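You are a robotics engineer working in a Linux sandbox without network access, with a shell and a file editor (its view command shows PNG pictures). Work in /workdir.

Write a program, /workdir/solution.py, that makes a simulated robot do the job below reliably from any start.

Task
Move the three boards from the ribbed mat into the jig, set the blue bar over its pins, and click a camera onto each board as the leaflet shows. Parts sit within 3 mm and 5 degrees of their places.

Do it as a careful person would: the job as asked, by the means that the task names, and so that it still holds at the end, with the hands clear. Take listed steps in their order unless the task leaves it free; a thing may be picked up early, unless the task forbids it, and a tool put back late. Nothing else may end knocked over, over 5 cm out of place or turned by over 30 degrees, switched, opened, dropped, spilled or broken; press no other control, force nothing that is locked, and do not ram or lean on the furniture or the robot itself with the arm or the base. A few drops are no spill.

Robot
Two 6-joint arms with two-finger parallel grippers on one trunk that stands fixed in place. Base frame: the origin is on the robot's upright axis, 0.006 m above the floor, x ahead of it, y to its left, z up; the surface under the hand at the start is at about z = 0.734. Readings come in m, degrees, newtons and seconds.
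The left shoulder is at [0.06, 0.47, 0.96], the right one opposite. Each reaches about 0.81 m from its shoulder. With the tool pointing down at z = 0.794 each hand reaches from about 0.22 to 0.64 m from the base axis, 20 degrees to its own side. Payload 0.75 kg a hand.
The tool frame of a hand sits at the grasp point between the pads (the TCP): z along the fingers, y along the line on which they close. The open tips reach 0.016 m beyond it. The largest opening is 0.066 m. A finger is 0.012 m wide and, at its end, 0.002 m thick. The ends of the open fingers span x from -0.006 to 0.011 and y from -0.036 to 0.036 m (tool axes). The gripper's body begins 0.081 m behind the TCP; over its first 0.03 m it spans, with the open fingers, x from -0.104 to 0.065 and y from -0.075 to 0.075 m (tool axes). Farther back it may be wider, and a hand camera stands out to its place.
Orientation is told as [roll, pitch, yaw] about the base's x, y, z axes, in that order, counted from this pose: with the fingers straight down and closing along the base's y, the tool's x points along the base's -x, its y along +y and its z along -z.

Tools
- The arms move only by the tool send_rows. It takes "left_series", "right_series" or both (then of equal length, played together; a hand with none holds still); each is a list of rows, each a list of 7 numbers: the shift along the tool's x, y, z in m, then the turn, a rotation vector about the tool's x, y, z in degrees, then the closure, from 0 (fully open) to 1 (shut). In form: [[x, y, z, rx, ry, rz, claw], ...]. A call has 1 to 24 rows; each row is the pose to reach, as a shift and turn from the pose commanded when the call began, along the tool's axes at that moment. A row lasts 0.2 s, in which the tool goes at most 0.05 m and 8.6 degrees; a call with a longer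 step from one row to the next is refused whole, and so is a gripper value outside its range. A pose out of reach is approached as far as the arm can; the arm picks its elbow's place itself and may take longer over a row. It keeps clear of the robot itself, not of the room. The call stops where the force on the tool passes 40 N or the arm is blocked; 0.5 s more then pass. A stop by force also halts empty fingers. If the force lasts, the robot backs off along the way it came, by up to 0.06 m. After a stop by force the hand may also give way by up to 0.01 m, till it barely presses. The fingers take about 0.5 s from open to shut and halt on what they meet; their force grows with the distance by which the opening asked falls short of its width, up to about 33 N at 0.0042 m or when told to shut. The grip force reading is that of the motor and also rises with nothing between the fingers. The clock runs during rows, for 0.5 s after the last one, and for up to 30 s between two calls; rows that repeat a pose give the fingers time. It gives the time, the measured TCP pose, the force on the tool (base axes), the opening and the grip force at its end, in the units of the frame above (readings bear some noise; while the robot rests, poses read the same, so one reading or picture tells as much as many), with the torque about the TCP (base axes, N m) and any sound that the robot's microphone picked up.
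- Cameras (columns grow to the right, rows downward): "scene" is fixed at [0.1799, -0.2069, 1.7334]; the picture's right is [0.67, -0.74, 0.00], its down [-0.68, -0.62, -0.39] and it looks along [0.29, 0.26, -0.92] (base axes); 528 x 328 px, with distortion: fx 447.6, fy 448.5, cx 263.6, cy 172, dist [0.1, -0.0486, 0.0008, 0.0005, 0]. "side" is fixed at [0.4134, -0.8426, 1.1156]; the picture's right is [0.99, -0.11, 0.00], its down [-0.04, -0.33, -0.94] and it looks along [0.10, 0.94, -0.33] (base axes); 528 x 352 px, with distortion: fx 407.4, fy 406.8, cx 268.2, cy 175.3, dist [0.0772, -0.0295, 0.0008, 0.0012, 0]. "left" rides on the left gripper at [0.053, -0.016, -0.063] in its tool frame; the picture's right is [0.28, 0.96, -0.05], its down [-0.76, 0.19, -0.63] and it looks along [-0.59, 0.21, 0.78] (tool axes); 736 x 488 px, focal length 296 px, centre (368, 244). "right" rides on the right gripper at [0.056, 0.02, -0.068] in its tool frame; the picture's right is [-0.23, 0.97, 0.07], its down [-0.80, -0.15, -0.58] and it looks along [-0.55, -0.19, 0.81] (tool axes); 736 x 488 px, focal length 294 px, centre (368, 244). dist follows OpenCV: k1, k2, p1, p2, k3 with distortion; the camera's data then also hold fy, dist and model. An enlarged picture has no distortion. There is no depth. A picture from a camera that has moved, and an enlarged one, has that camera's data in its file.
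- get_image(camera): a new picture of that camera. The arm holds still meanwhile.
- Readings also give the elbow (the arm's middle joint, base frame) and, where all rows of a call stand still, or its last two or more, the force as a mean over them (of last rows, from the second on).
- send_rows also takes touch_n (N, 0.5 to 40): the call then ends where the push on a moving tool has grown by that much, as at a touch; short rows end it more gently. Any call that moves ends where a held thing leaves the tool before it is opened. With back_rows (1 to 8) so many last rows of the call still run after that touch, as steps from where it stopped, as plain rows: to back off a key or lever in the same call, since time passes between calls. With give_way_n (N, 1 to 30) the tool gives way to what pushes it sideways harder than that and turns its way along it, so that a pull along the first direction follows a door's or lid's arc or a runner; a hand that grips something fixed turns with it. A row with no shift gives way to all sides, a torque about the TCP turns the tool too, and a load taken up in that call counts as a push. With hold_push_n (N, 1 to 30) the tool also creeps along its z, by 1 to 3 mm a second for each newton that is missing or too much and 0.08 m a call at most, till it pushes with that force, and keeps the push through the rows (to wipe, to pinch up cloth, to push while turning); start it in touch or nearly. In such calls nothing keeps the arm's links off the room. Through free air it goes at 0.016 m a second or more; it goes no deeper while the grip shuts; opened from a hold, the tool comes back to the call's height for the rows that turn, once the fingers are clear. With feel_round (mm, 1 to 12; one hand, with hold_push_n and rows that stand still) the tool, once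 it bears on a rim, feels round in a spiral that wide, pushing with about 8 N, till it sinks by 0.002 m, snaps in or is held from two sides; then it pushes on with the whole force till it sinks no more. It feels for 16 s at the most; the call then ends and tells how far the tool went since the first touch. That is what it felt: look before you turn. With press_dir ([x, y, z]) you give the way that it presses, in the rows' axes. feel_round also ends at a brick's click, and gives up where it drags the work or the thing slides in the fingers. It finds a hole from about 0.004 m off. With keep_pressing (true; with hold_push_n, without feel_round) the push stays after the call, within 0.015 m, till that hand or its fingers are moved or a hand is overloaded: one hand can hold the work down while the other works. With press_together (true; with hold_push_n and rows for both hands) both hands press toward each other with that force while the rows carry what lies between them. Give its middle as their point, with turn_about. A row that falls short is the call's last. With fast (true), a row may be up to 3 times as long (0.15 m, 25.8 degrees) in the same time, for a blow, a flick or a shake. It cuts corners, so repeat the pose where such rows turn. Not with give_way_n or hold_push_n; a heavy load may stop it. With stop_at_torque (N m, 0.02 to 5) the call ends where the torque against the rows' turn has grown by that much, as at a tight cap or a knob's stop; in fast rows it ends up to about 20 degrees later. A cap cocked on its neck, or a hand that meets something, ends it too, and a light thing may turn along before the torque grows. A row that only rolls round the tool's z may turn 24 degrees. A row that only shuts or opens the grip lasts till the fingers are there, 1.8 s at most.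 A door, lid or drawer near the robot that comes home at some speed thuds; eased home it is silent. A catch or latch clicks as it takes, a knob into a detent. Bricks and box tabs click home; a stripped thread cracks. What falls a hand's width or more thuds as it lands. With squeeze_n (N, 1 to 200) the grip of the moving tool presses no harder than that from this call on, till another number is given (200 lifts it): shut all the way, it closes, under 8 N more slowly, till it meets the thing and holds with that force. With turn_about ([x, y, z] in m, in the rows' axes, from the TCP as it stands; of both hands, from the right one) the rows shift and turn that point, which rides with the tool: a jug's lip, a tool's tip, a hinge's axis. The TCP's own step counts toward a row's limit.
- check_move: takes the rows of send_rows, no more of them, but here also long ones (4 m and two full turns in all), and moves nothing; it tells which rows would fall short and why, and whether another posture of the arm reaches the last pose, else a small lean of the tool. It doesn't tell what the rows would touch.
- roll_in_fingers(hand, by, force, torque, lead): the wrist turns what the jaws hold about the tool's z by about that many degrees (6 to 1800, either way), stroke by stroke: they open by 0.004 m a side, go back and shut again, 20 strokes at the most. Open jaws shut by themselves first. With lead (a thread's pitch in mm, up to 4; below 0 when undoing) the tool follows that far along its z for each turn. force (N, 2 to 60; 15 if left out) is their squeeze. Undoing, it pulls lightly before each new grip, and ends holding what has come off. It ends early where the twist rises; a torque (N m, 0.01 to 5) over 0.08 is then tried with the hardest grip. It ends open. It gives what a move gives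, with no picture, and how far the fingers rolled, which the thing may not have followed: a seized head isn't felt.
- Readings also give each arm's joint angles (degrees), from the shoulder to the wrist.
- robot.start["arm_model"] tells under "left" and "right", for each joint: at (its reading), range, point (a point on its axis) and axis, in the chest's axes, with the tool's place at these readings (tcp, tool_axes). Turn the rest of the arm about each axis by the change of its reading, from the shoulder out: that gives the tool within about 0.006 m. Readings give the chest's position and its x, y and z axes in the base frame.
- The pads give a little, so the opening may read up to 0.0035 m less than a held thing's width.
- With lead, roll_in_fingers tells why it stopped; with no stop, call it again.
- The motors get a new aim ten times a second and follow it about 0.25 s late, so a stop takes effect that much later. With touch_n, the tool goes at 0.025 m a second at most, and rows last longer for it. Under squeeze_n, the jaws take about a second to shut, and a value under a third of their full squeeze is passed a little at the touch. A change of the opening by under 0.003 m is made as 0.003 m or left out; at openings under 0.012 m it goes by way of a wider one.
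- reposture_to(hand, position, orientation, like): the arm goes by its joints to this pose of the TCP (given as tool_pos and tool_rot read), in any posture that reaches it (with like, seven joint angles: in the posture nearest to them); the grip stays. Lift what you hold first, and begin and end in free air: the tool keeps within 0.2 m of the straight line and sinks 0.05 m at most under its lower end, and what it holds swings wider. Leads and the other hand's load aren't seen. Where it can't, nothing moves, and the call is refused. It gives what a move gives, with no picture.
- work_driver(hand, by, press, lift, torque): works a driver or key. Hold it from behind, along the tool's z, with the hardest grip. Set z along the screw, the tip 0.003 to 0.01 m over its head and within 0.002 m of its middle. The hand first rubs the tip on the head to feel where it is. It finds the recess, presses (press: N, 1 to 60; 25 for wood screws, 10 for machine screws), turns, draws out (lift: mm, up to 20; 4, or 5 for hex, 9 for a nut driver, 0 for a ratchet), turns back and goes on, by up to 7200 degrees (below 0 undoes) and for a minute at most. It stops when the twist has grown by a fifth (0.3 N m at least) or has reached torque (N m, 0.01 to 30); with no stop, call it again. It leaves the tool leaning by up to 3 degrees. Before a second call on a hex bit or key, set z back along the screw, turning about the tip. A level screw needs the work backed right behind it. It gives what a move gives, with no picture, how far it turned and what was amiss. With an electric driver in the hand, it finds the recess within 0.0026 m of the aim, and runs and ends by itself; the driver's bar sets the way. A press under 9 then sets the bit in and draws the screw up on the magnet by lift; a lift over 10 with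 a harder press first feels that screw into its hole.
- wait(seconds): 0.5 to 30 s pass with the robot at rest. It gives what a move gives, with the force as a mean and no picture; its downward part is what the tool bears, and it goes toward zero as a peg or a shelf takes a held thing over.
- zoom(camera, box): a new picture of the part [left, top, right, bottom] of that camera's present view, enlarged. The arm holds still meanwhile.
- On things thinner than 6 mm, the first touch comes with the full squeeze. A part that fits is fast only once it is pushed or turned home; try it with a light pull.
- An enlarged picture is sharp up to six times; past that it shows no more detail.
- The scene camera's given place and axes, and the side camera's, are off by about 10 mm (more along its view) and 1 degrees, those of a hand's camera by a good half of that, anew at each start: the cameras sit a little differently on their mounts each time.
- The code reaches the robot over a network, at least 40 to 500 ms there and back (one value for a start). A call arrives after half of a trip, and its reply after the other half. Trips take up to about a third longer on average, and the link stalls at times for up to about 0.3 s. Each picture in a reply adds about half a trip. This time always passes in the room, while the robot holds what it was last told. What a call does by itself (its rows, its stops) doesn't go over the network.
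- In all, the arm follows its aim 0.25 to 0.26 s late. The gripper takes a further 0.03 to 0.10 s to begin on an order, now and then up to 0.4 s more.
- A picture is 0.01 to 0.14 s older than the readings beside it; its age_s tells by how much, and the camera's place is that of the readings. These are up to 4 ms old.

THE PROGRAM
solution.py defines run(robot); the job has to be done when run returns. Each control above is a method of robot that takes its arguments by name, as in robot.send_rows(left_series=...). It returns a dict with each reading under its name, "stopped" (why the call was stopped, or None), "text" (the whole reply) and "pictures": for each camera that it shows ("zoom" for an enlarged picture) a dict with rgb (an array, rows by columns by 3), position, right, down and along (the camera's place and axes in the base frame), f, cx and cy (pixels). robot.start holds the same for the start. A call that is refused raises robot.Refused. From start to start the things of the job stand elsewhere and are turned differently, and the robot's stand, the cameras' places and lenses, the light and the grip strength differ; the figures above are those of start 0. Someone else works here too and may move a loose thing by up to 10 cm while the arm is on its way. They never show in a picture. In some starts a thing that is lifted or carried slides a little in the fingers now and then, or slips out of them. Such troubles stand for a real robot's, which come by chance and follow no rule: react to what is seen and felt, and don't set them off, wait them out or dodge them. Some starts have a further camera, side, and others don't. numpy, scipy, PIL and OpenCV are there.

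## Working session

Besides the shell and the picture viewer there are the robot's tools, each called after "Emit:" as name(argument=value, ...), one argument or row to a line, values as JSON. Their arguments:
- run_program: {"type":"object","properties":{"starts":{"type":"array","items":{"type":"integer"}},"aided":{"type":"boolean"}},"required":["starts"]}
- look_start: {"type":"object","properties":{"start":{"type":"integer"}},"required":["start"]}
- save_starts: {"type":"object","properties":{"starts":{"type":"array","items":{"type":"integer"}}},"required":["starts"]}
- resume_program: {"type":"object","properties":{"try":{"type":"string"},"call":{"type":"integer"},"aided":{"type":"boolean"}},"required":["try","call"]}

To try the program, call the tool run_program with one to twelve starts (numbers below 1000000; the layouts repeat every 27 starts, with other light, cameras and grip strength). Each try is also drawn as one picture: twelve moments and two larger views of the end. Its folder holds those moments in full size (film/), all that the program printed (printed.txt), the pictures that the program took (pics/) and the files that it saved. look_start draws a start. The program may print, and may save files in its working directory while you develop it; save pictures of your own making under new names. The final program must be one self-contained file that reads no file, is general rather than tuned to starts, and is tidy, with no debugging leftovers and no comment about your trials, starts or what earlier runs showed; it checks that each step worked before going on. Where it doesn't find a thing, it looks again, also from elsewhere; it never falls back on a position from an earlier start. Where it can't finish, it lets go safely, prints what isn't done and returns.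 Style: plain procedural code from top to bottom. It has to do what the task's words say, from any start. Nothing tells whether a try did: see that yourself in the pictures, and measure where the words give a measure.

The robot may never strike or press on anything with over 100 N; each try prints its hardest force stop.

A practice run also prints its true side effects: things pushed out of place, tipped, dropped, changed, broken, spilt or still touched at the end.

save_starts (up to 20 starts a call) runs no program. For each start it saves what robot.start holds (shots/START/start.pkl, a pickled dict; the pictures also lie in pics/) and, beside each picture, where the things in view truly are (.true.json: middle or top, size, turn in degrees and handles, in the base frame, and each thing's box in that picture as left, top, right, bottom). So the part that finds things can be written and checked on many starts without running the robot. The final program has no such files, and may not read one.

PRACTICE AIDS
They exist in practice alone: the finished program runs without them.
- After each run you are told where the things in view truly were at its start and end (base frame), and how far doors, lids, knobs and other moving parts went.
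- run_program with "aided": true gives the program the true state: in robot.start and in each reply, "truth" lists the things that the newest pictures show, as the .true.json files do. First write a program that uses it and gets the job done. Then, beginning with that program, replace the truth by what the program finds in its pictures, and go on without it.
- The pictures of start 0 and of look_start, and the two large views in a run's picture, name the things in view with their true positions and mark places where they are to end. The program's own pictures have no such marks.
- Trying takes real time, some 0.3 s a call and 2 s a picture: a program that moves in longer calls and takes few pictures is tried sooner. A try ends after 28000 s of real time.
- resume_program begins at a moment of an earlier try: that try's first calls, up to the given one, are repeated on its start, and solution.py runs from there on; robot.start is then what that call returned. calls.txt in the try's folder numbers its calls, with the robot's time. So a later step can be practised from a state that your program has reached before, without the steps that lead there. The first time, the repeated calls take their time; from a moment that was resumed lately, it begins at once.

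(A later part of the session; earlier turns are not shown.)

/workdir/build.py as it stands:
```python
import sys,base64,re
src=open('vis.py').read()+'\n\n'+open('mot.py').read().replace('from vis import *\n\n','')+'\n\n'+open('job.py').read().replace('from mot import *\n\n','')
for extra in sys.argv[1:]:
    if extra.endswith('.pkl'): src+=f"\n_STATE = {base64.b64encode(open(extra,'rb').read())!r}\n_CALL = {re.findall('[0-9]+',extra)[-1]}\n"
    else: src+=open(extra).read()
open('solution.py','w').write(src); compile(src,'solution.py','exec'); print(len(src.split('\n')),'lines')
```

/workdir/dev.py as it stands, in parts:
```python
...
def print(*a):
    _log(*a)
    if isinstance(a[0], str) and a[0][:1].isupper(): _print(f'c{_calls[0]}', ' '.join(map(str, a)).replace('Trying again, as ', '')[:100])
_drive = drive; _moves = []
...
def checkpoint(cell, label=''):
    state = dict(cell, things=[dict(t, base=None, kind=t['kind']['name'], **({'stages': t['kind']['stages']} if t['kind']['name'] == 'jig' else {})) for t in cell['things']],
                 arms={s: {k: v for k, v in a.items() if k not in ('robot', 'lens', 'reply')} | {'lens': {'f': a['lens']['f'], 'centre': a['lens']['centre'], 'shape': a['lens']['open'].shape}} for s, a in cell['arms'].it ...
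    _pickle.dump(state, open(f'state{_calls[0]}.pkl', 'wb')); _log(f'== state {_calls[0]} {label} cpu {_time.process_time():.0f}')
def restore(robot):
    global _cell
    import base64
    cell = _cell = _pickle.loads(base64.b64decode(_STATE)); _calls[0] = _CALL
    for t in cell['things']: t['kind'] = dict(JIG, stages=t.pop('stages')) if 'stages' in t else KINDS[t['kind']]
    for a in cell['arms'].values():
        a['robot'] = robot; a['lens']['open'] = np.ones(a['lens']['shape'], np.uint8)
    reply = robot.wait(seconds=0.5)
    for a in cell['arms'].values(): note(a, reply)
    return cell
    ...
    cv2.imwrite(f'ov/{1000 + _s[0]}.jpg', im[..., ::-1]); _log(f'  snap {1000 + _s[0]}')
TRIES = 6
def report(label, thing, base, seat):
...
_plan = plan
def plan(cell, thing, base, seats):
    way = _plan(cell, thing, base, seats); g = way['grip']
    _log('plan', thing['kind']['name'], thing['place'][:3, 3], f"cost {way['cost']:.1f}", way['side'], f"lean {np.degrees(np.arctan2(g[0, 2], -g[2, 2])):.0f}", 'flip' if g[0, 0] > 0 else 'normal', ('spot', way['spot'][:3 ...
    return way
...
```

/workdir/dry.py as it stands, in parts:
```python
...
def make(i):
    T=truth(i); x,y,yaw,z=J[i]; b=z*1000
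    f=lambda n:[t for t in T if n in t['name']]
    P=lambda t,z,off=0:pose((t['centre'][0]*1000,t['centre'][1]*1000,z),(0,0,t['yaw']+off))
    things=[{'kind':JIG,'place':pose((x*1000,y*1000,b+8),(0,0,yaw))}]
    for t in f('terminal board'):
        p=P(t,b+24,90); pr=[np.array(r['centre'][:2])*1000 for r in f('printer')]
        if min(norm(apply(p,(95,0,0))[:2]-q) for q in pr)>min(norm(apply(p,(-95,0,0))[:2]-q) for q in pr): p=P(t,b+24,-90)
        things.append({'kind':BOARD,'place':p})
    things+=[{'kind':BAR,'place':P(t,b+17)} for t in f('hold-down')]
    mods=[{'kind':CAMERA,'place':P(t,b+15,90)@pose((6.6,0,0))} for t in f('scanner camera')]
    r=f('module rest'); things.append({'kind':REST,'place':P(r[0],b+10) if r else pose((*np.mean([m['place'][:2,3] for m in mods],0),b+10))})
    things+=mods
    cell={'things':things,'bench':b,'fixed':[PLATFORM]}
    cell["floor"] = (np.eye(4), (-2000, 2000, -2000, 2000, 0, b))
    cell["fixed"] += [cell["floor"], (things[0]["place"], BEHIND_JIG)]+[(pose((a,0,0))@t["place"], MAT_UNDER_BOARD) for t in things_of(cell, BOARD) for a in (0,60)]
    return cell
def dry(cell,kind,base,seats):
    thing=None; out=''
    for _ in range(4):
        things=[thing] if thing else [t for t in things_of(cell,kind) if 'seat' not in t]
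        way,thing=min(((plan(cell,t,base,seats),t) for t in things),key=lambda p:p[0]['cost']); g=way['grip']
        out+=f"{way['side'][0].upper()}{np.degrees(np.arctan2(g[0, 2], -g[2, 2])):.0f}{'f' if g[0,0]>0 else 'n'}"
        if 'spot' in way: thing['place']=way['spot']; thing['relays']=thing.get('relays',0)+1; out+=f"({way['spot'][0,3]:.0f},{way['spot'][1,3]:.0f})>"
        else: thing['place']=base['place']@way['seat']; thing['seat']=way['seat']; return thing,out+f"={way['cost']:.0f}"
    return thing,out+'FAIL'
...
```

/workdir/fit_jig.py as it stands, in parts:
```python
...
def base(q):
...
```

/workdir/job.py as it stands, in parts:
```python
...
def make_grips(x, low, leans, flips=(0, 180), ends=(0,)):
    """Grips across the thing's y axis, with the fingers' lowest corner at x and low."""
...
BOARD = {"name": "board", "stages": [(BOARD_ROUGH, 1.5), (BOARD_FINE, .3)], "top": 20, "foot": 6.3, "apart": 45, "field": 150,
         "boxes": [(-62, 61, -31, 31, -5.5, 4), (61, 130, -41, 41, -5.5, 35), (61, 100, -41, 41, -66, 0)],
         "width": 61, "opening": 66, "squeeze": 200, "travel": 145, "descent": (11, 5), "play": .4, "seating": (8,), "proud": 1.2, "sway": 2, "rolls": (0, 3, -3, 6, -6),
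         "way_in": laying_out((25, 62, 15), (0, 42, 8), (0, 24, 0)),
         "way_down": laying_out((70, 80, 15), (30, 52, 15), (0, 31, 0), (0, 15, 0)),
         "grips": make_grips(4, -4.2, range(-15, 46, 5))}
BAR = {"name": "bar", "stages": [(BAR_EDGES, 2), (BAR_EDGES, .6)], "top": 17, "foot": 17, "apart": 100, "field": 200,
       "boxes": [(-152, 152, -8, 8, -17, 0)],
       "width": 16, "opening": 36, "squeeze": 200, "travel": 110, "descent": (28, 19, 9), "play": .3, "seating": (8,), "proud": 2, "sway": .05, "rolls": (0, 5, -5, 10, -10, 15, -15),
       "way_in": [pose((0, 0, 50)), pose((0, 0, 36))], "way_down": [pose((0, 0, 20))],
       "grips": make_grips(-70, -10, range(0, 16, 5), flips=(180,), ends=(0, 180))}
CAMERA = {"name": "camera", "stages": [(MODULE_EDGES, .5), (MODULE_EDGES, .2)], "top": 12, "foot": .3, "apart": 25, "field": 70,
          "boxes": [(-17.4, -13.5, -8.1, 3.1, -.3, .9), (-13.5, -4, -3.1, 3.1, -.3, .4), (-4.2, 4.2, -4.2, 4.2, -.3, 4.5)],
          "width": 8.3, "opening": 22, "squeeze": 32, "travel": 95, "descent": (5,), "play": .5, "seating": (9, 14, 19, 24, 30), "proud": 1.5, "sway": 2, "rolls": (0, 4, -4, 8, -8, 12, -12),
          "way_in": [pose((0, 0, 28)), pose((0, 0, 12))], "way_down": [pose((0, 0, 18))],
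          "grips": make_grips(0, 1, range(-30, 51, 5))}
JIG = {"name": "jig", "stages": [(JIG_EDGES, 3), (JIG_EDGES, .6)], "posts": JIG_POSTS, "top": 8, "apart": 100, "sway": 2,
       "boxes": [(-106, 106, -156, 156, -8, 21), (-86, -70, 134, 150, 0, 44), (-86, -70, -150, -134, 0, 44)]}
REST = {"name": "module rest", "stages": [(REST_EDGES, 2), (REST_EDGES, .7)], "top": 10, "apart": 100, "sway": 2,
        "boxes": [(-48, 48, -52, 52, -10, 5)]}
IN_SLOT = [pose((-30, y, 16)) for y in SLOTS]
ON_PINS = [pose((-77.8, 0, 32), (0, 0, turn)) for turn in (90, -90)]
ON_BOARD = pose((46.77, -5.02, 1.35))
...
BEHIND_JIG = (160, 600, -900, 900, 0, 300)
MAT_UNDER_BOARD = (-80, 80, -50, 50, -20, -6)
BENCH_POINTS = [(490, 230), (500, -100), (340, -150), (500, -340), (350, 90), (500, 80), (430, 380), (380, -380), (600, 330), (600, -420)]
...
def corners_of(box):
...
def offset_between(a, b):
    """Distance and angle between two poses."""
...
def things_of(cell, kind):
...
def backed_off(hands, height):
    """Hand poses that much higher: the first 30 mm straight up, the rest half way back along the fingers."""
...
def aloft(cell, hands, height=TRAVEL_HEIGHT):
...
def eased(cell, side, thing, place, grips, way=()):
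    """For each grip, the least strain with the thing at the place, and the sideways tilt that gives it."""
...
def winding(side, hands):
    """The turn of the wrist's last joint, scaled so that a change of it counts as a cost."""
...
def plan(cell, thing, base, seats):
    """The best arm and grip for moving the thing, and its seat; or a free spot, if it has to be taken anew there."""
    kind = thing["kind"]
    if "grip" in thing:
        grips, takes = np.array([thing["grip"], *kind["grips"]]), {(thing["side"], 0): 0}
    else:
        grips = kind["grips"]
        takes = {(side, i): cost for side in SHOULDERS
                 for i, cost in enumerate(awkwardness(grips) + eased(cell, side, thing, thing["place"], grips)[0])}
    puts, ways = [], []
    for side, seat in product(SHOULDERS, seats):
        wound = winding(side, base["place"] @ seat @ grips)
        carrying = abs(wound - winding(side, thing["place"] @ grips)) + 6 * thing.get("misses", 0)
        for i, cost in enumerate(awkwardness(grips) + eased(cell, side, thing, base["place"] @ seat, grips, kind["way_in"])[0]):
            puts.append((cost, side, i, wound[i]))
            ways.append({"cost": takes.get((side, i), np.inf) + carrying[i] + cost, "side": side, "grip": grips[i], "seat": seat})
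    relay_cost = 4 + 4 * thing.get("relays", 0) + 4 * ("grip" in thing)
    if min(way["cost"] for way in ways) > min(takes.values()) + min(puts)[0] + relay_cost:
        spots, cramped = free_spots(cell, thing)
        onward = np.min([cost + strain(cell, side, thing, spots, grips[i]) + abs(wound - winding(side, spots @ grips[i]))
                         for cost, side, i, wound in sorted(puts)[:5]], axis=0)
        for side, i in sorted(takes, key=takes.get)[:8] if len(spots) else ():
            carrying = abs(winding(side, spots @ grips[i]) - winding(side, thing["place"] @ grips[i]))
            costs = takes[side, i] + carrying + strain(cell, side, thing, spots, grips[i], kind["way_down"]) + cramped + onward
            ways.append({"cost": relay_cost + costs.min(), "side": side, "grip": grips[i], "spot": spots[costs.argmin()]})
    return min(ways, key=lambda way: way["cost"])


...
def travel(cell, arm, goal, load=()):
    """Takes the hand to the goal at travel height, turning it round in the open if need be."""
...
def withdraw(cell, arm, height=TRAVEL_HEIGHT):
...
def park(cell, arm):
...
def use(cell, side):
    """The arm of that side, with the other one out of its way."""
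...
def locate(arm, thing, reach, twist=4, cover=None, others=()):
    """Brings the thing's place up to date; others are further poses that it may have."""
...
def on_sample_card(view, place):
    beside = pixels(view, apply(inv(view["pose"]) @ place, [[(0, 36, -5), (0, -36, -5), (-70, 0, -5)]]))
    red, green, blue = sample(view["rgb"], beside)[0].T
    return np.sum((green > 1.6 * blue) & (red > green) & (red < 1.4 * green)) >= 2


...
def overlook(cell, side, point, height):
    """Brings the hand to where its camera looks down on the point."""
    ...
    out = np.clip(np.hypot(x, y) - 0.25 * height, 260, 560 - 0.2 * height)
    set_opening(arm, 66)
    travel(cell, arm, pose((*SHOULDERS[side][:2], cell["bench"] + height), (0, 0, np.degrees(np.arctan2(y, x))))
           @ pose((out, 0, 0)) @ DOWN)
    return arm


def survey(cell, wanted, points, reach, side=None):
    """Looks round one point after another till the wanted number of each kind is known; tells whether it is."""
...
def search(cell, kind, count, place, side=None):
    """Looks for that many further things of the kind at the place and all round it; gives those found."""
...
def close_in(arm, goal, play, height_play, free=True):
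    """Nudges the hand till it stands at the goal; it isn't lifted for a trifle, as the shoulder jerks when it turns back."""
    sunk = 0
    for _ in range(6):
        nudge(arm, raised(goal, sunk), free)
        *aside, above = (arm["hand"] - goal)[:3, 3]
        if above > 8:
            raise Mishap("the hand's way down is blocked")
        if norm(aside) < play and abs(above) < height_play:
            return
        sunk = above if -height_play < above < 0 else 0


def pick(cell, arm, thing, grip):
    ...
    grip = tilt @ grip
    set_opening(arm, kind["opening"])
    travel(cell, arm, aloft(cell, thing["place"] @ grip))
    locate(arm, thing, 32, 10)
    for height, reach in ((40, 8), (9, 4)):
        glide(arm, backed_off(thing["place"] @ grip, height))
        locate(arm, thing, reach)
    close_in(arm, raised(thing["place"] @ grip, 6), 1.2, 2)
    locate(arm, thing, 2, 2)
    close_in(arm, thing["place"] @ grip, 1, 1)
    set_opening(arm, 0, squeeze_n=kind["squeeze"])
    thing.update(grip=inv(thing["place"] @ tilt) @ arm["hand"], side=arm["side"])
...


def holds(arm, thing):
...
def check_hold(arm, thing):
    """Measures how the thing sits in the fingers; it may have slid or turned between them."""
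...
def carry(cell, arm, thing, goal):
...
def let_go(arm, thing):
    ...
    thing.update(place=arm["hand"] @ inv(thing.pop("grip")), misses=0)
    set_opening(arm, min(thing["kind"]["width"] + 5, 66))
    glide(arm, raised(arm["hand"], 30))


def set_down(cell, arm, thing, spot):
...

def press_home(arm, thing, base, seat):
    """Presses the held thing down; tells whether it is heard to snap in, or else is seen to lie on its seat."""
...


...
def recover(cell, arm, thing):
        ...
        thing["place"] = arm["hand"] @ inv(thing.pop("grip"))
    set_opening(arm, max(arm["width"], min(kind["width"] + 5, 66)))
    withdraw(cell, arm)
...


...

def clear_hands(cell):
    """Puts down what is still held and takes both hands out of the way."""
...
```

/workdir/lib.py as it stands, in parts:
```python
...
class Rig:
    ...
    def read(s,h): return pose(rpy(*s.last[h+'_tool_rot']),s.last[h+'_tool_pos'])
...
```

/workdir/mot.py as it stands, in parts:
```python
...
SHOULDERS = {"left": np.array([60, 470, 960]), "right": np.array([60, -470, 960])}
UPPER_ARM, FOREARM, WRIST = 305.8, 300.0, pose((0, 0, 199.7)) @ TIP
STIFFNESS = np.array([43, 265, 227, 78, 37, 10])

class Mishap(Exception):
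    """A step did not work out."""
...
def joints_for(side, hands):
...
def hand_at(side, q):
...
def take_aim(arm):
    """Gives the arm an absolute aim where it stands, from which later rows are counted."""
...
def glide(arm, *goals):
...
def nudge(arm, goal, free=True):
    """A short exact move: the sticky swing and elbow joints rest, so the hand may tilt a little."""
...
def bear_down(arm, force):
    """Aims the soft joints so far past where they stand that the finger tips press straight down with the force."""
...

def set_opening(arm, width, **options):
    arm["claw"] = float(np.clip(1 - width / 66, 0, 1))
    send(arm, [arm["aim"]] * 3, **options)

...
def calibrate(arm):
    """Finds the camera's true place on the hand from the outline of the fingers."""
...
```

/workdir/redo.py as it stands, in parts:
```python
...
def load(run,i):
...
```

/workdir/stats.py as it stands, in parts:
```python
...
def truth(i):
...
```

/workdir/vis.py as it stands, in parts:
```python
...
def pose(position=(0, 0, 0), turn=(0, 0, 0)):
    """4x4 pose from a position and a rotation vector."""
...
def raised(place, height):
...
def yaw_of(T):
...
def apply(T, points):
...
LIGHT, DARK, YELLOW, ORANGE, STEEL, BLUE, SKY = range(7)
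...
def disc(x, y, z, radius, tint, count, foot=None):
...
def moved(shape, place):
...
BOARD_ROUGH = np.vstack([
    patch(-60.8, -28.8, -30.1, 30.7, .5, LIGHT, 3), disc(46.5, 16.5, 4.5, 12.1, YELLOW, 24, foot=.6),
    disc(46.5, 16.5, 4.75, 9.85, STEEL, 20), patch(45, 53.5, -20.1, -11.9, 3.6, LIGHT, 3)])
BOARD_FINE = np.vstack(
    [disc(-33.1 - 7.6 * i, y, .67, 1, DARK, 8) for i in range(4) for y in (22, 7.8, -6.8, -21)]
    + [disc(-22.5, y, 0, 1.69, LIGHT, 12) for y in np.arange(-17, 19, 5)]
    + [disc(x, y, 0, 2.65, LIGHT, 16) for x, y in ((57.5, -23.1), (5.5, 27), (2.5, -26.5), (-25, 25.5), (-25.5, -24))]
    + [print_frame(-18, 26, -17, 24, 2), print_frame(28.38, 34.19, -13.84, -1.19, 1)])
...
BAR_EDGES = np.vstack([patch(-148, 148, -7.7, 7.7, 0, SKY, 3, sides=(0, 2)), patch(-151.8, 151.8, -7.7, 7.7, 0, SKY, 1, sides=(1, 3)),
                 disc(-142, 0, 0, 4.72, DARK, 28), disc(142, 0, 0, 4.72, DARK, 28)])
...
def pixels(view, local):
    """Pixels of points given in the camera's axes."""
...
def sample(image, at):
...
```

View /workdir/v/a.png

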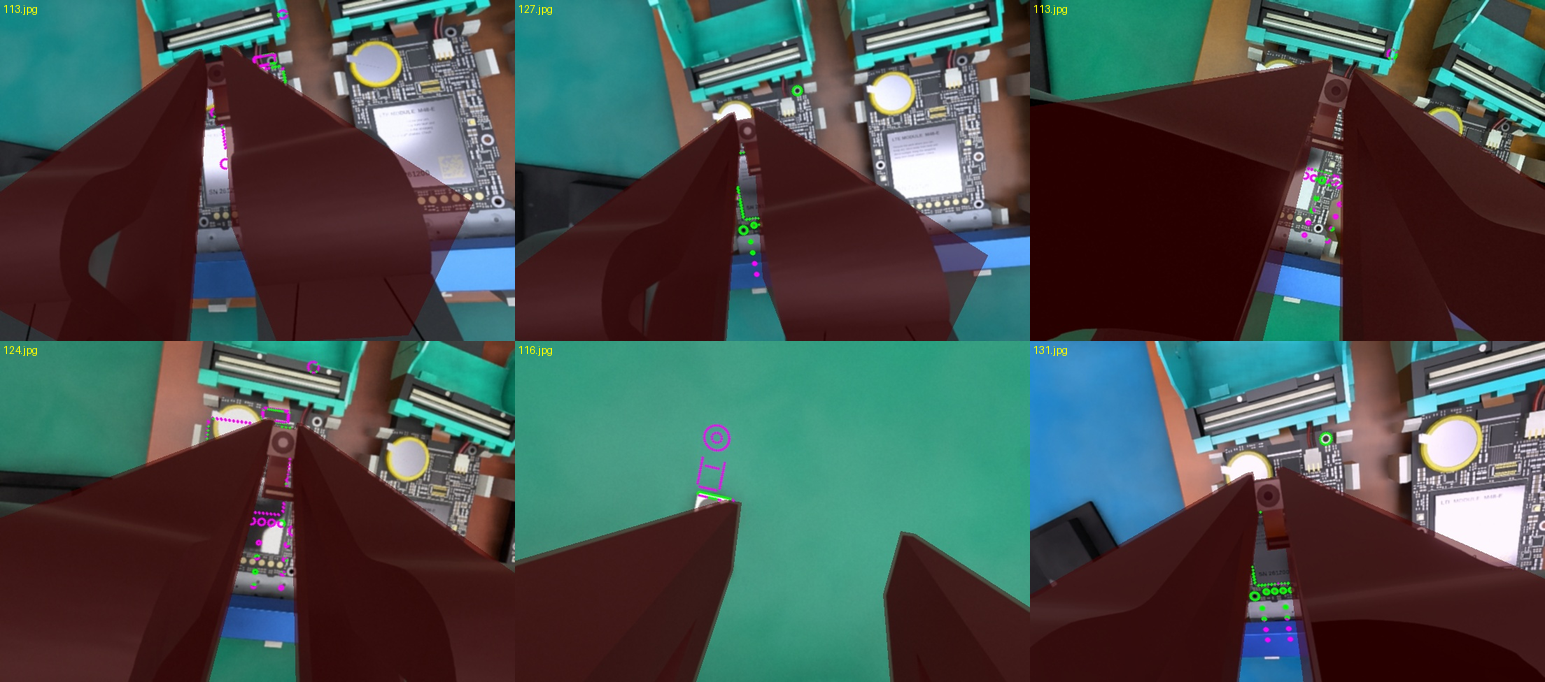

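```bash
cd /workdir && cat > t1.py <<'E'
from job import *
import pickle,glob
from stats import truth
np.set_printoptions(suppress=True,precision=2,linewidth=200)
print([ (t['size'],t['foot_top_z']) for t in truth(0) if 'rest' in t['name']])
for f in sorted(glob.glob('runs/031*/moves.pkl'))+['runs/027_start21/moves.pkl']:
  M=pickle.load(open(f,'rb'))
  for side in ('right',):
    R=[]
    for m in M:
        if m['side']!=side or m['step']!=12 or len(m['want'])<3: continue
        a=joints_for(side,m['aim1'][None])[0]; q=m['q1']; way=np.sign(m['want'][-1]-m['want'][-2]); mono=(q-m['q0'])*way>.3
        out=UPPER_ARM*np.sin(np.radians(q[1]))+FOREARM*np.sin(np.radians(q[1]+q[2])); h=hand_at(side,q)
        R.append(np.r_[a-q,way,mono,out,norm(h[:2,3]-SHOULDERS[side][:2])-out,FOREARM*np.sin(np.radians(q[1]+q[2])),m['hold'],(h-hand_at(side,m['want'][-1]))[:3,3],q])
    R=np.array(R); print(f[5:16],len(R),'glide miss rms',np.sqrt((R[:,22:25]**2).mean(0)))
    res=np.zeros((len(R),6)); ok=R[:,12:15].all(1)
    for j in range(6):
        k=R[:,12+j]>0; X=np.c_[np.ones(len(R)),R[:,6+j]]
        if j==1: X=np.c_[X,(R[:,18]-550)/100,R[:,19]/100,R[:,7]*(R[:,18]-550)/100]
        if j==2: X=np.c_[X,(R[:,20]-280)/100,R[:,19]/100]
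        if j==4: X=np.c_[X,R[:,19]/100]
        c=np.linalg.lstsq(X[k],R[k,j],rcond=None)[0]; res[:,j]=R[:,j]-X@c; print('  j',j,k.sum(),c,'sd',res[k,j].std().round(2))
    E=np.array([(hand_at(side,r[25:]+e)-hand_at(side,r[25:]))[:3,3] for r,e in zip(R[ok],res[ok])]); print('  tip sd if modelled',E.std(0),ok.sum())
    N=np.array([(hand_at(side,m['q1'])-hand_at(side,m['want'][-1]))[:3,3] for m in M if m['side']==side and m['step']==1 and m['free']]); print('  nudge',N.mean(0),N.std(0),len(N))
E
python t1.py
```

```text
[([0.096, 0.104, 0.015], [0.734, 0.749])]
031_start10 64 glide miss rms [1.24 1.05 2.25]
  j 0 26 [0.03 0.3 ] sd 0.13
  j 1 62 [-1.41  0.84 -0.27 -0.05  0.15] sd 0.27
  j 2 49 [-0.5   0.28 -0.04  0.01] sd 0.38
  j 3 47 [-0.05  0.08] sd 0.33
  j 4 62 [-0.03  0.11 -0.14] sd 0.27
  j 5 52 [0.   0.26] sd 0.36
  tip sd if modelled [1.22 1.01 1.37] 20
  nudge [0.26 0.04 0.11] [1.01 0.78 1.32] 64
031_start13 27 glide miss rms [1.38 1.16 2.07]
  j 0 16 [-0.01  0.33] sd 0.09
  j 1 26 [-1.47  0.82 -0.29 -0.03 -0.15] sd 0.18
  j 2 24 [-0.56  0.36 -0.11 -0.1 ] sd 0.33
  j 3 22 [0.04 0.09] sd 0.22
  j 4 26 [ 0.07 -0.07 -0.07] sd 0.22
  j 5 24 [0.02 0.21] sd 0.19
  tip sd if modelled [0.73 0.92 1.21] 15
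  nudge [-0.24 -0.13 -0.57] [0.99 1.01 1.47] 33
031_start14 42 glide miss rms [1.32 1.11 2.97]
  j 0 22 [0.01 0.22] sd 0.1
  j 1 40 [-1.35  0.79 -0.17  0.01  0.11] sd 0.28
  j 2 38 [-0.52  0.34 -0.19 -0.04] sd 0.33
  j 3 34 [-0.01  0.13] sd 0.53
  j 4 41 [-0.03  0.02  0.11] sd 0.31
  j 5 36 [-0.14  0.24] sd 0.36
  tip sd if modelled [0.87 0.81 1.16] 19
  nudge [ 0.05  0.02 -0.27] [0.71 0.62 0.86] 26
031_start26 33 glide miss rms [1.42 1.23 2.99]
  j 0 14 [0.02 0.24] sd 0.09
  j 1 32 [-1.37  0.7  -0.41 -0.13  0.12] sd 0.27
  j 2 29 [-0.53  0.4  -0.22 -0.03] sd 0.35
  j 3 22 [-0.01  0.07] sd 0.19
  j 4 33 [ 0.01  0.11 -0.13] sd 0.3
  j 5 27 [0.03 0.36] sd 0.16
  tip sd if modelled [0.88 0.86 1.75] 12
  nudge [ 0.22  0.14 -0.02] [1.12 0.81 1.22] 36
027_start21 72 glide miss rms [1.14 0.92 1.42]
  j 0 28 [-0.02  0.27] sd 0.09
  j 1 72 [-1.48  0.89 -0.32 -0.17  0.18] sd 0.15
  j 2 64 [-0.55  0.29  0.07  0.  ] sd 0.28
  j 3 47 [0.04 0.03] sd 0.22
  j 4 72 [-0.06  0.04 -0.26] sd 0.25
  j 5 57 [-0.01  0.29] sd 0.24
  tip sd if modelled [0.96 0.61 1.12] 27
  nudge [-0.18 -0.14 -0.29] [0.76 0.7  0.98] 54
```

```bash
cd /workdir && cat > t1.py <<'E'
import pickle,cv2,numpy as np
np.set_printoptions(suppress=True,precision=2,linewidth=200)
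C=[];J=[]
for i in list(range(30))+[54,55,1000,1001]:
  S=pickle.load(open(f'shots/{i}/start.pkl','rb'))
  for cam in ('right','scene'):
    im=S['pictures'][cam]['rgb']; h=cv2.cvtColor(im,cv2.COLOR_RGB2HSV)
    for L,(a,b,s) in ((C,(23,40,120)),(J,(5,19,130))):
        m=cv2.erode(np.uint8((h[...,0]>=a)&(h[...,0]<=b)&(h[...,1]>s)&(h[...,2]>90)),np.ones((3,3)))
        n,l,st,_=cv2.connectedComponentsWithStats(m)
        if n>1 and st[1:,4].max()>60:
            p=im[l==1+st[1:,4].argmax()].astype(float); L.append([i,*np.percentile(p[:,0]/p[:,1],(10,90)),*np.percentile(p[:,2]/p[:,1],(10,90))])
for L in (C,J):
    L=np.array(L); print(len(L)); print(np.percentile(L[:,1:],(0,10,50,90,100),axis=0))
E
python t1.py
```

```text
50
[[0.92 0.97 0.   0.14]
 [0.96 1.   0.03 0.23]
 [1.04 1.12 0.28 0.39]
 [1.12 1.18 0.41 0.49]
 [1.18 1.25 0.53 0.54]]
68
[[1.23 1.28 0.26 0.37]
 [1.28 1.34 0.38 0.53]
 [1.51 1.6  0.52 0.61]
 [1.73 1.85 0.61 0.73]
 [1.89 2.11 0.7  0.8 ]]
```

```bash
cd /workdir && python - <<'E'
import re
s=open('job.py').read()
def rep(a,b,n=1):
    global s
    assert a in s,a
    s=s.replace(a,b)
rep('''    beside = pixels(view, apply(inv(view["pose"]) @ place, [[(0, 36, -5), (0, -36, -5), (-70, 0, -5)]]))
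    red, green, blue = sample(view["rgb"], beside)[0].T
    return np.sum((green > 1.6 * blue) & (red > green) & (red < 1.4 * green)) >= 2''','''    ring = pixels(view, apply(inv(view["pose"]) @ place, disc(0, 0, -5, 39, YELLOW, 36)[None, :, :3]))
    red, green, blue = sample(view["rgb"], ring)[0].T
    return np.sum((blue < 0.58 * green) & (red > 0.9 * green) & (red < 1.24 * green)) >= 4''')
rep('''    sunk = 0
    for _ in range(6):
        nudge(arm, raised(goal, sunk), free)
        *aside, above = (arm["hand"] - goal)[:3, 3]
        if above > 8:
            raise Mishap("the hand's way down is blocked")
        if norm(aside) < play and abs(above) < height_play:
            return
        sunk = above if -height_play < above < 0 else 0
''','''    sunk = 0
    for slack in np.geomspace(1, 2.5, 14):
        nudge(arm, raised(goal, sunk), free)
        *aside, above = (arm["hand"] - goal)[:3, 3]
        if norm(aside) < slack * play and abs(above) < np.sqrt(slack) * height_play:
            return
        if above > 8:
            break
        sunk = above if -height_play < above < 0 else 0
    raise Mishap("the hand did not get to its goal")
''')
rep('''    set_opening(arm, kind["opening"])
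    travel(cell, arm, aloft(cell, thing["place"] @ grip))
    locate(arm, thing, 32, 10)
    for height, reach in ((40, 8), (9, 4)):
        glide(arm, backed_off(thing["place"] @ grip, height))
        locate(arm, thing, reach)
    close_in(arm, raised(thing["place"] @ grip, 6), 1.2, 2)
    locate(arm, thing, 2, 2)
    close_in(arm, thing["place"] @ grip, 1, 1)
''','''    open_to(arm, WIDEST)
    travel(cell, arm, aloft(cell, thing["place"] @ grip))
    locate(arm, thing, 32, 10)
    glide(arm, backed_off(thing["place"] @ grip, 40))
    locate(arm, thing, 8)
    open_to(arm, kind["opening"])
    glide(arm, raised(thing["place"] @ grip, 12))
    locate(arm, thing, 4)
    close_in(arm, raised(thing["place"] @ grip, 6), 1.5, 2)
    locate(arm, thing, 2, 2)
    close_in(arm, thing["place"] @ grip, 1.7, 0.9)
''')
rep('''    set_opening(arm, 66)
    travel(cell, arm, pose(''','''    open_to(arm, WIDEST)
    travel(cell, arm, pose(''')
rep('min(thing["kind"]["width"] + 5, 66)','thing["kind"]["width"] + 5')
rep('min(kind["width"] + 5, 66)','kind["width"] + 5')
rep('"opening": 66','"opening": WIDEST')
rep('"top": 12,','"top": 9,'); rep('"top": 10, "apart": 100','"top": 15, "apart": 100'); rep("(-48, 48, -52, 52, -10, 5)","(-48, 48, -52, 52, -15, 0)")
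rep("make_grips(0, 1, range","make_grips(0, .8, range")
# the jig is the only base
rep("def plan(cell, thing, base, seats):","def plan(cell, thing, seats):")
rep('''    for side, seat in product(SHOULDERS, seats):
        wound = winding(side, base["place"] @ seat @ grips)''','''    for side, seat in product(SHOULDERS, seats):
        goal = cell["jig"]["place"] @ seat
        wound = winding(side, goal @ grips)''')
rep('''eased(cell, side, thing, base["place"] @ seat, grips, kind["way_in"])[0]):''','''eased(cell, side, thing, goal, grips, kind["way_in"])[0]):''')
a=s.index('def press_home'); b=s.index('def clear_hands')
s=s[:a]+'''def snapped(arm):
    return "snap" in arm["heard"]


def press_home(arm, thing, jig, seat):
    """Presses the held thing down; tells whether a camera is heard to snap in, or another thing seen to lie on its seat."""
    kind = thing["kind"]
    for force in kind["seating"]:
        if not snapped(arm):
            bear_down(arm, force)
    if kind is CAMERA:
        return snapped(arm)
    check_hold(arm, thing)
    locate(arm, jig, 3, 2, thing)
    report("pressed", thing, jig, seat)
    offset = inv(jig["place"] @ seat) @ thing["place"]
    return offset[2, 3] - 0.36 * kind["width"] * abs(offset[2, 1]) < kind["proud"]


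def check_seat(arm, thing, jig, seat):
    locate(arm, thing, 6)
    locate(arm, jig, 6, 3, thing)
    report("check", thing, jig, seat)
    distance, angle = offset_between(jig["place"] @ seat, thing["place"])
    if distance > 1 + thing["kind"]["proud"] or angle > 4:
        raise Mishap(f"the {thing['kind']['name']} is not on its seat")


def set_in(cell, arm, thing, seat):
    """Puts the held thing on its seat in the jig, guided by the hand's camera."""
    kind, jig = thing["kind"], cell["jig"]

    def tilted():
        return seat @ eased(cell, arm["side"], thing, jig["place"] @ seat, thing["grip"][None], kind["way_in"])[1][0]

    carry(cell, arm, thing, jig["place"] @ tilted() @ kind["way_in"][0])
    locate(arm, jig, 32 + 10 * thing.get("misses", 0), 8, thing)
    goal = tilted()
    for steps in (kind["way_in"][:1], kind["way_in"][1:]):
        glide(arm, *(jig["place"] @ goal @ step @ thing["grip"] for step in steps))
        check_hold(arm, thing)
        locate(arm, jig, 6, 3, thing)
    for _ in range(4):
        for height in kind["descent"]:
            over_seat = raised(jig["place"] @ goal @ thing["grip"], height)
            close_in(arm, over_seat, kind["play"] + height / 20, 2, height == kind["descent"][0])
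            check_hold(arm, thing)
            locate(arm, jig, 2, 2, thing)
            report("descent", thing, jig, seat)
        nudge(arm, raised(jig["place"] @ goal @ thing["grip"], -0.5), free=False)
        if press_home(arm, thing, jig, seat):
            break
        bear_down(arm, 0)
    else:
        raise Mishap(f"the {kind['name']} does not go home")
    let_go(arm, thing)
    thing["place"] = jig["place"] @ seat
    set_opening(arm, WIDEST)
    check_seat(arm, thing, jig, seat)


def recover(cell, arm, thing):
    """Gets the hand clear after a mishap and looks for the thing if it is lost; gives a list of what there is to go on with."""
    kind = thing["kind"]
    if "grip" in thing and (snapped(arm) or not holds(arm, thing)):
        thing["place"] = arm["hand"] @ inv(thing.pop("grip"))
    if "grip" not in thing:
        set_opening(arm, max(arm["width"], kind["width"] + 5))
    withdraw(cell, arm, kind["travel"])
    take_aim(arm)
    if "grip" in thing:
        thing.update(place=arm["hand"] @ inv(thing["grip"]), misses=thing.get("misses", 0) + 1)
    if "grip" in thing or snapped(arm):
        return [thing]
    cell["things"] = [other for other in cell["things"] if other is not thing]
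    return search(cell, kind, 1, thing["place"], arm["side"])


def bring(cell, kind, seats):
    """Brings the handiest thing of the kind to one of the seats, by way of the bench if no one grip suits both ends."""
    chosen, upset = [], False
    for _ in range(TRIES):
        try:
            if upset:
                chosen, upset = recover(cell, arm, thing), False
                if snapped(arm):
                    print("The camera was heard to snap in, so it stays; its seat could not be checked.")
                    break
            things = chosen or [thing for thing in things_of(cell, kind) if "seat" not in thing]
            if not things:
                survey(cell, [(kind, len(things_of(cell, kind)) + 1)], BENCH_POINTS, 2 * kind["field"])
                continue
            way, thing = min(((plan(cell, thing, seats), thing) for thing in things), key=lambda pair: pair[0]["cost"])
            arm, upset = use(cell, way["side"]), True
            arm["heard"] = ""
            if "grip" not in thing:
                pick(cell, arm, thing, way["grip"])
            if "seat" in way:
                set_in(cell, arm, thing, way["seat"])
                break
            set_down(cell, arm, thing, way["spot"])
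            chosen, upset = [thing], False
        except Mishap as mishap:
            print("Trying again, as", mishap)
    else:
        raise Mishap(f"no {kind['name']} could be put in its place")
    thing["seat"] = way["seat"]
    return thing


def load_jig(jig, thing, added):
    """A seated thing hides the edges under it, while the added ones, its own, from now on help to find the jig."""
    place = inv(jig["place"]) @ thing["place"]
    thing["seat"] = place = pose((*place[:2, 3], thing["seat"][2, 3]), (0, 0, yaw_of(place)))
    corners = np.vstack([corners_of(box) for box in thing["kind"]["boxes"]])[:, :2]
    stages = []
    for (edges, grain), more in zip(jig["kind"]["stages"], added):
        under = apply(inv(place), edges[:, :3])[:, :2]
        free = np.any((under < corners.min(0) - 5) | (under > corners.max(0) + 5), axis=1)
        stages.append((np.vstack([edges[free], moved(more, place)]), min(grain, 2)))
    jig["kind"] = {**jig["kind"], "stages": stages}


# ---------------------------------------------------------------- the job


def set_up(cell):
    for arm in cell["arms"].values():
        take_aim(arm)
        park(cell, arm)
        calibrate(arm)
    if not survey(cell, [(BOARD, 3), (JIG, 1), (BAR, 1), (REST, 1)], BENCH_POINTS, 300):
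        raise Mishap("not all things were found")
    cell["jig"] = things_of(cell, JIG)[0]
    cell["bench"] = np.mean([thing["place"][2, 3] - thing["kind"]["top"] for thing in cell["things"]])
    cell["floor"] = (np.eye(4), (-2000, 2000, -2000, 2000, 0, cell["bench"]))
    cell["fixed"] += [cell["floor"], (cell["jig"]["place"], BEHIND_JIG)]
    cell["fixed"] += [(pose((ahead, 0, 0)) @ board["place"], MAT_UNDER_BOARD) for board in things_of(cell, BOARD) for ahead in (0, 60)]


def work(cell, undone):
    for seat in IN_SLOT[sum("seat" in board for board in things_of(cell, BOARD)):]:
        load_jig(cell["jig"], bring(cell, BOARD, [seat]), (BOARD_ROUGH, np.vstack([BOARD_ROUGH, BOARD_FINE])))
        undone.pop(0)
    if "seat" not in things_of(cell, BAR)[0]:
        load_jig(cell["jig"], bring(cell, BAR, ON_PINS), (BAR_EDGES[::3], BAR_EDGES[:0]))
        undone.pop(0)
    if not things_of(cell, CAMERA):
        search(cell, CAMERA, 4, things_of(cell, REST)[0]["place"])
    boards = sorted(things_of(cell, BOARD), key=lambda board: -board["seat"][1, 3])
    for board in boards[sum("seat" in camera for camera in things_of(cell, CAMERA)):]:
        bring(cell, CAMERA, [board["seat"] @ ON_BOARD])
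        undone.pop(0)


'''+s[b:]
open('job.py','w').write(s)
s=open('mot.py').read()
rep('''def set_opening(arm, width, **options):
    arm["claw"] = float(np.clip(1 - width / 66, 0, 1))
''','''def open_to(arm, width):
    """Sets the opening that the fingers take during the next move."""
    arm["claw"] = float(np.clip(1 - width / WIDEST, 0, 1))


def set_opening(arm, width, **options):
    open_to(arm, width)
''')
rep("STIFFNESS =","WIDEST = 66\nSTIFFNESS =")
open('mot.py','w').write(s)
s=open('dev.py').read()
rep("def plan(cell, thing, base, seats):\n    way = _plan(cell, thing, base, seats)","def plan(cell, thing, seats):\n    way = _plan(cell, thing, seats)")
rep("TRIES = 6","TRIES = 8"); rep("dict(t, base=None, kind","dict(t, kind"); rep("state = dict(cell, things","state = dict(cell, jig=None, things")
rep("    reply = robot.wait(seconds=0.5)","    cell['jig'] = things_of(cell, JIG)[0]\n    reply = robot.wait(seconds=0.5)")
rep(".replace('Trying again, as ', '')[:100]",".replace('Trying again, as ', '').replace('arm was stopped: stopped in ', '').replace('; the commanded pose is now the measured one', '')[:100]")
open('dev.py','w').write(s)
s=open('dry.py').read()
rep("plan(cell,t,base,seats)","plan(cell,t,[inv(cell['jig']['place'])@base['place']@s for s in seats])"); rep("cell={'things'","cell={'jig':things[0],'things'"); rep("b+10","b+15")
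open('dry.py','w').write(s)
E
python build.py dev.py; python dry.py "(13,)"
```

```text
1109 lines
13 L15f=2 L35f=11 L10f(330,75)>R20f=3 |R-15n=1| R-15n(370,-50)>L30f=2 R15f(370,25)>L45f=30 R30f=3
```

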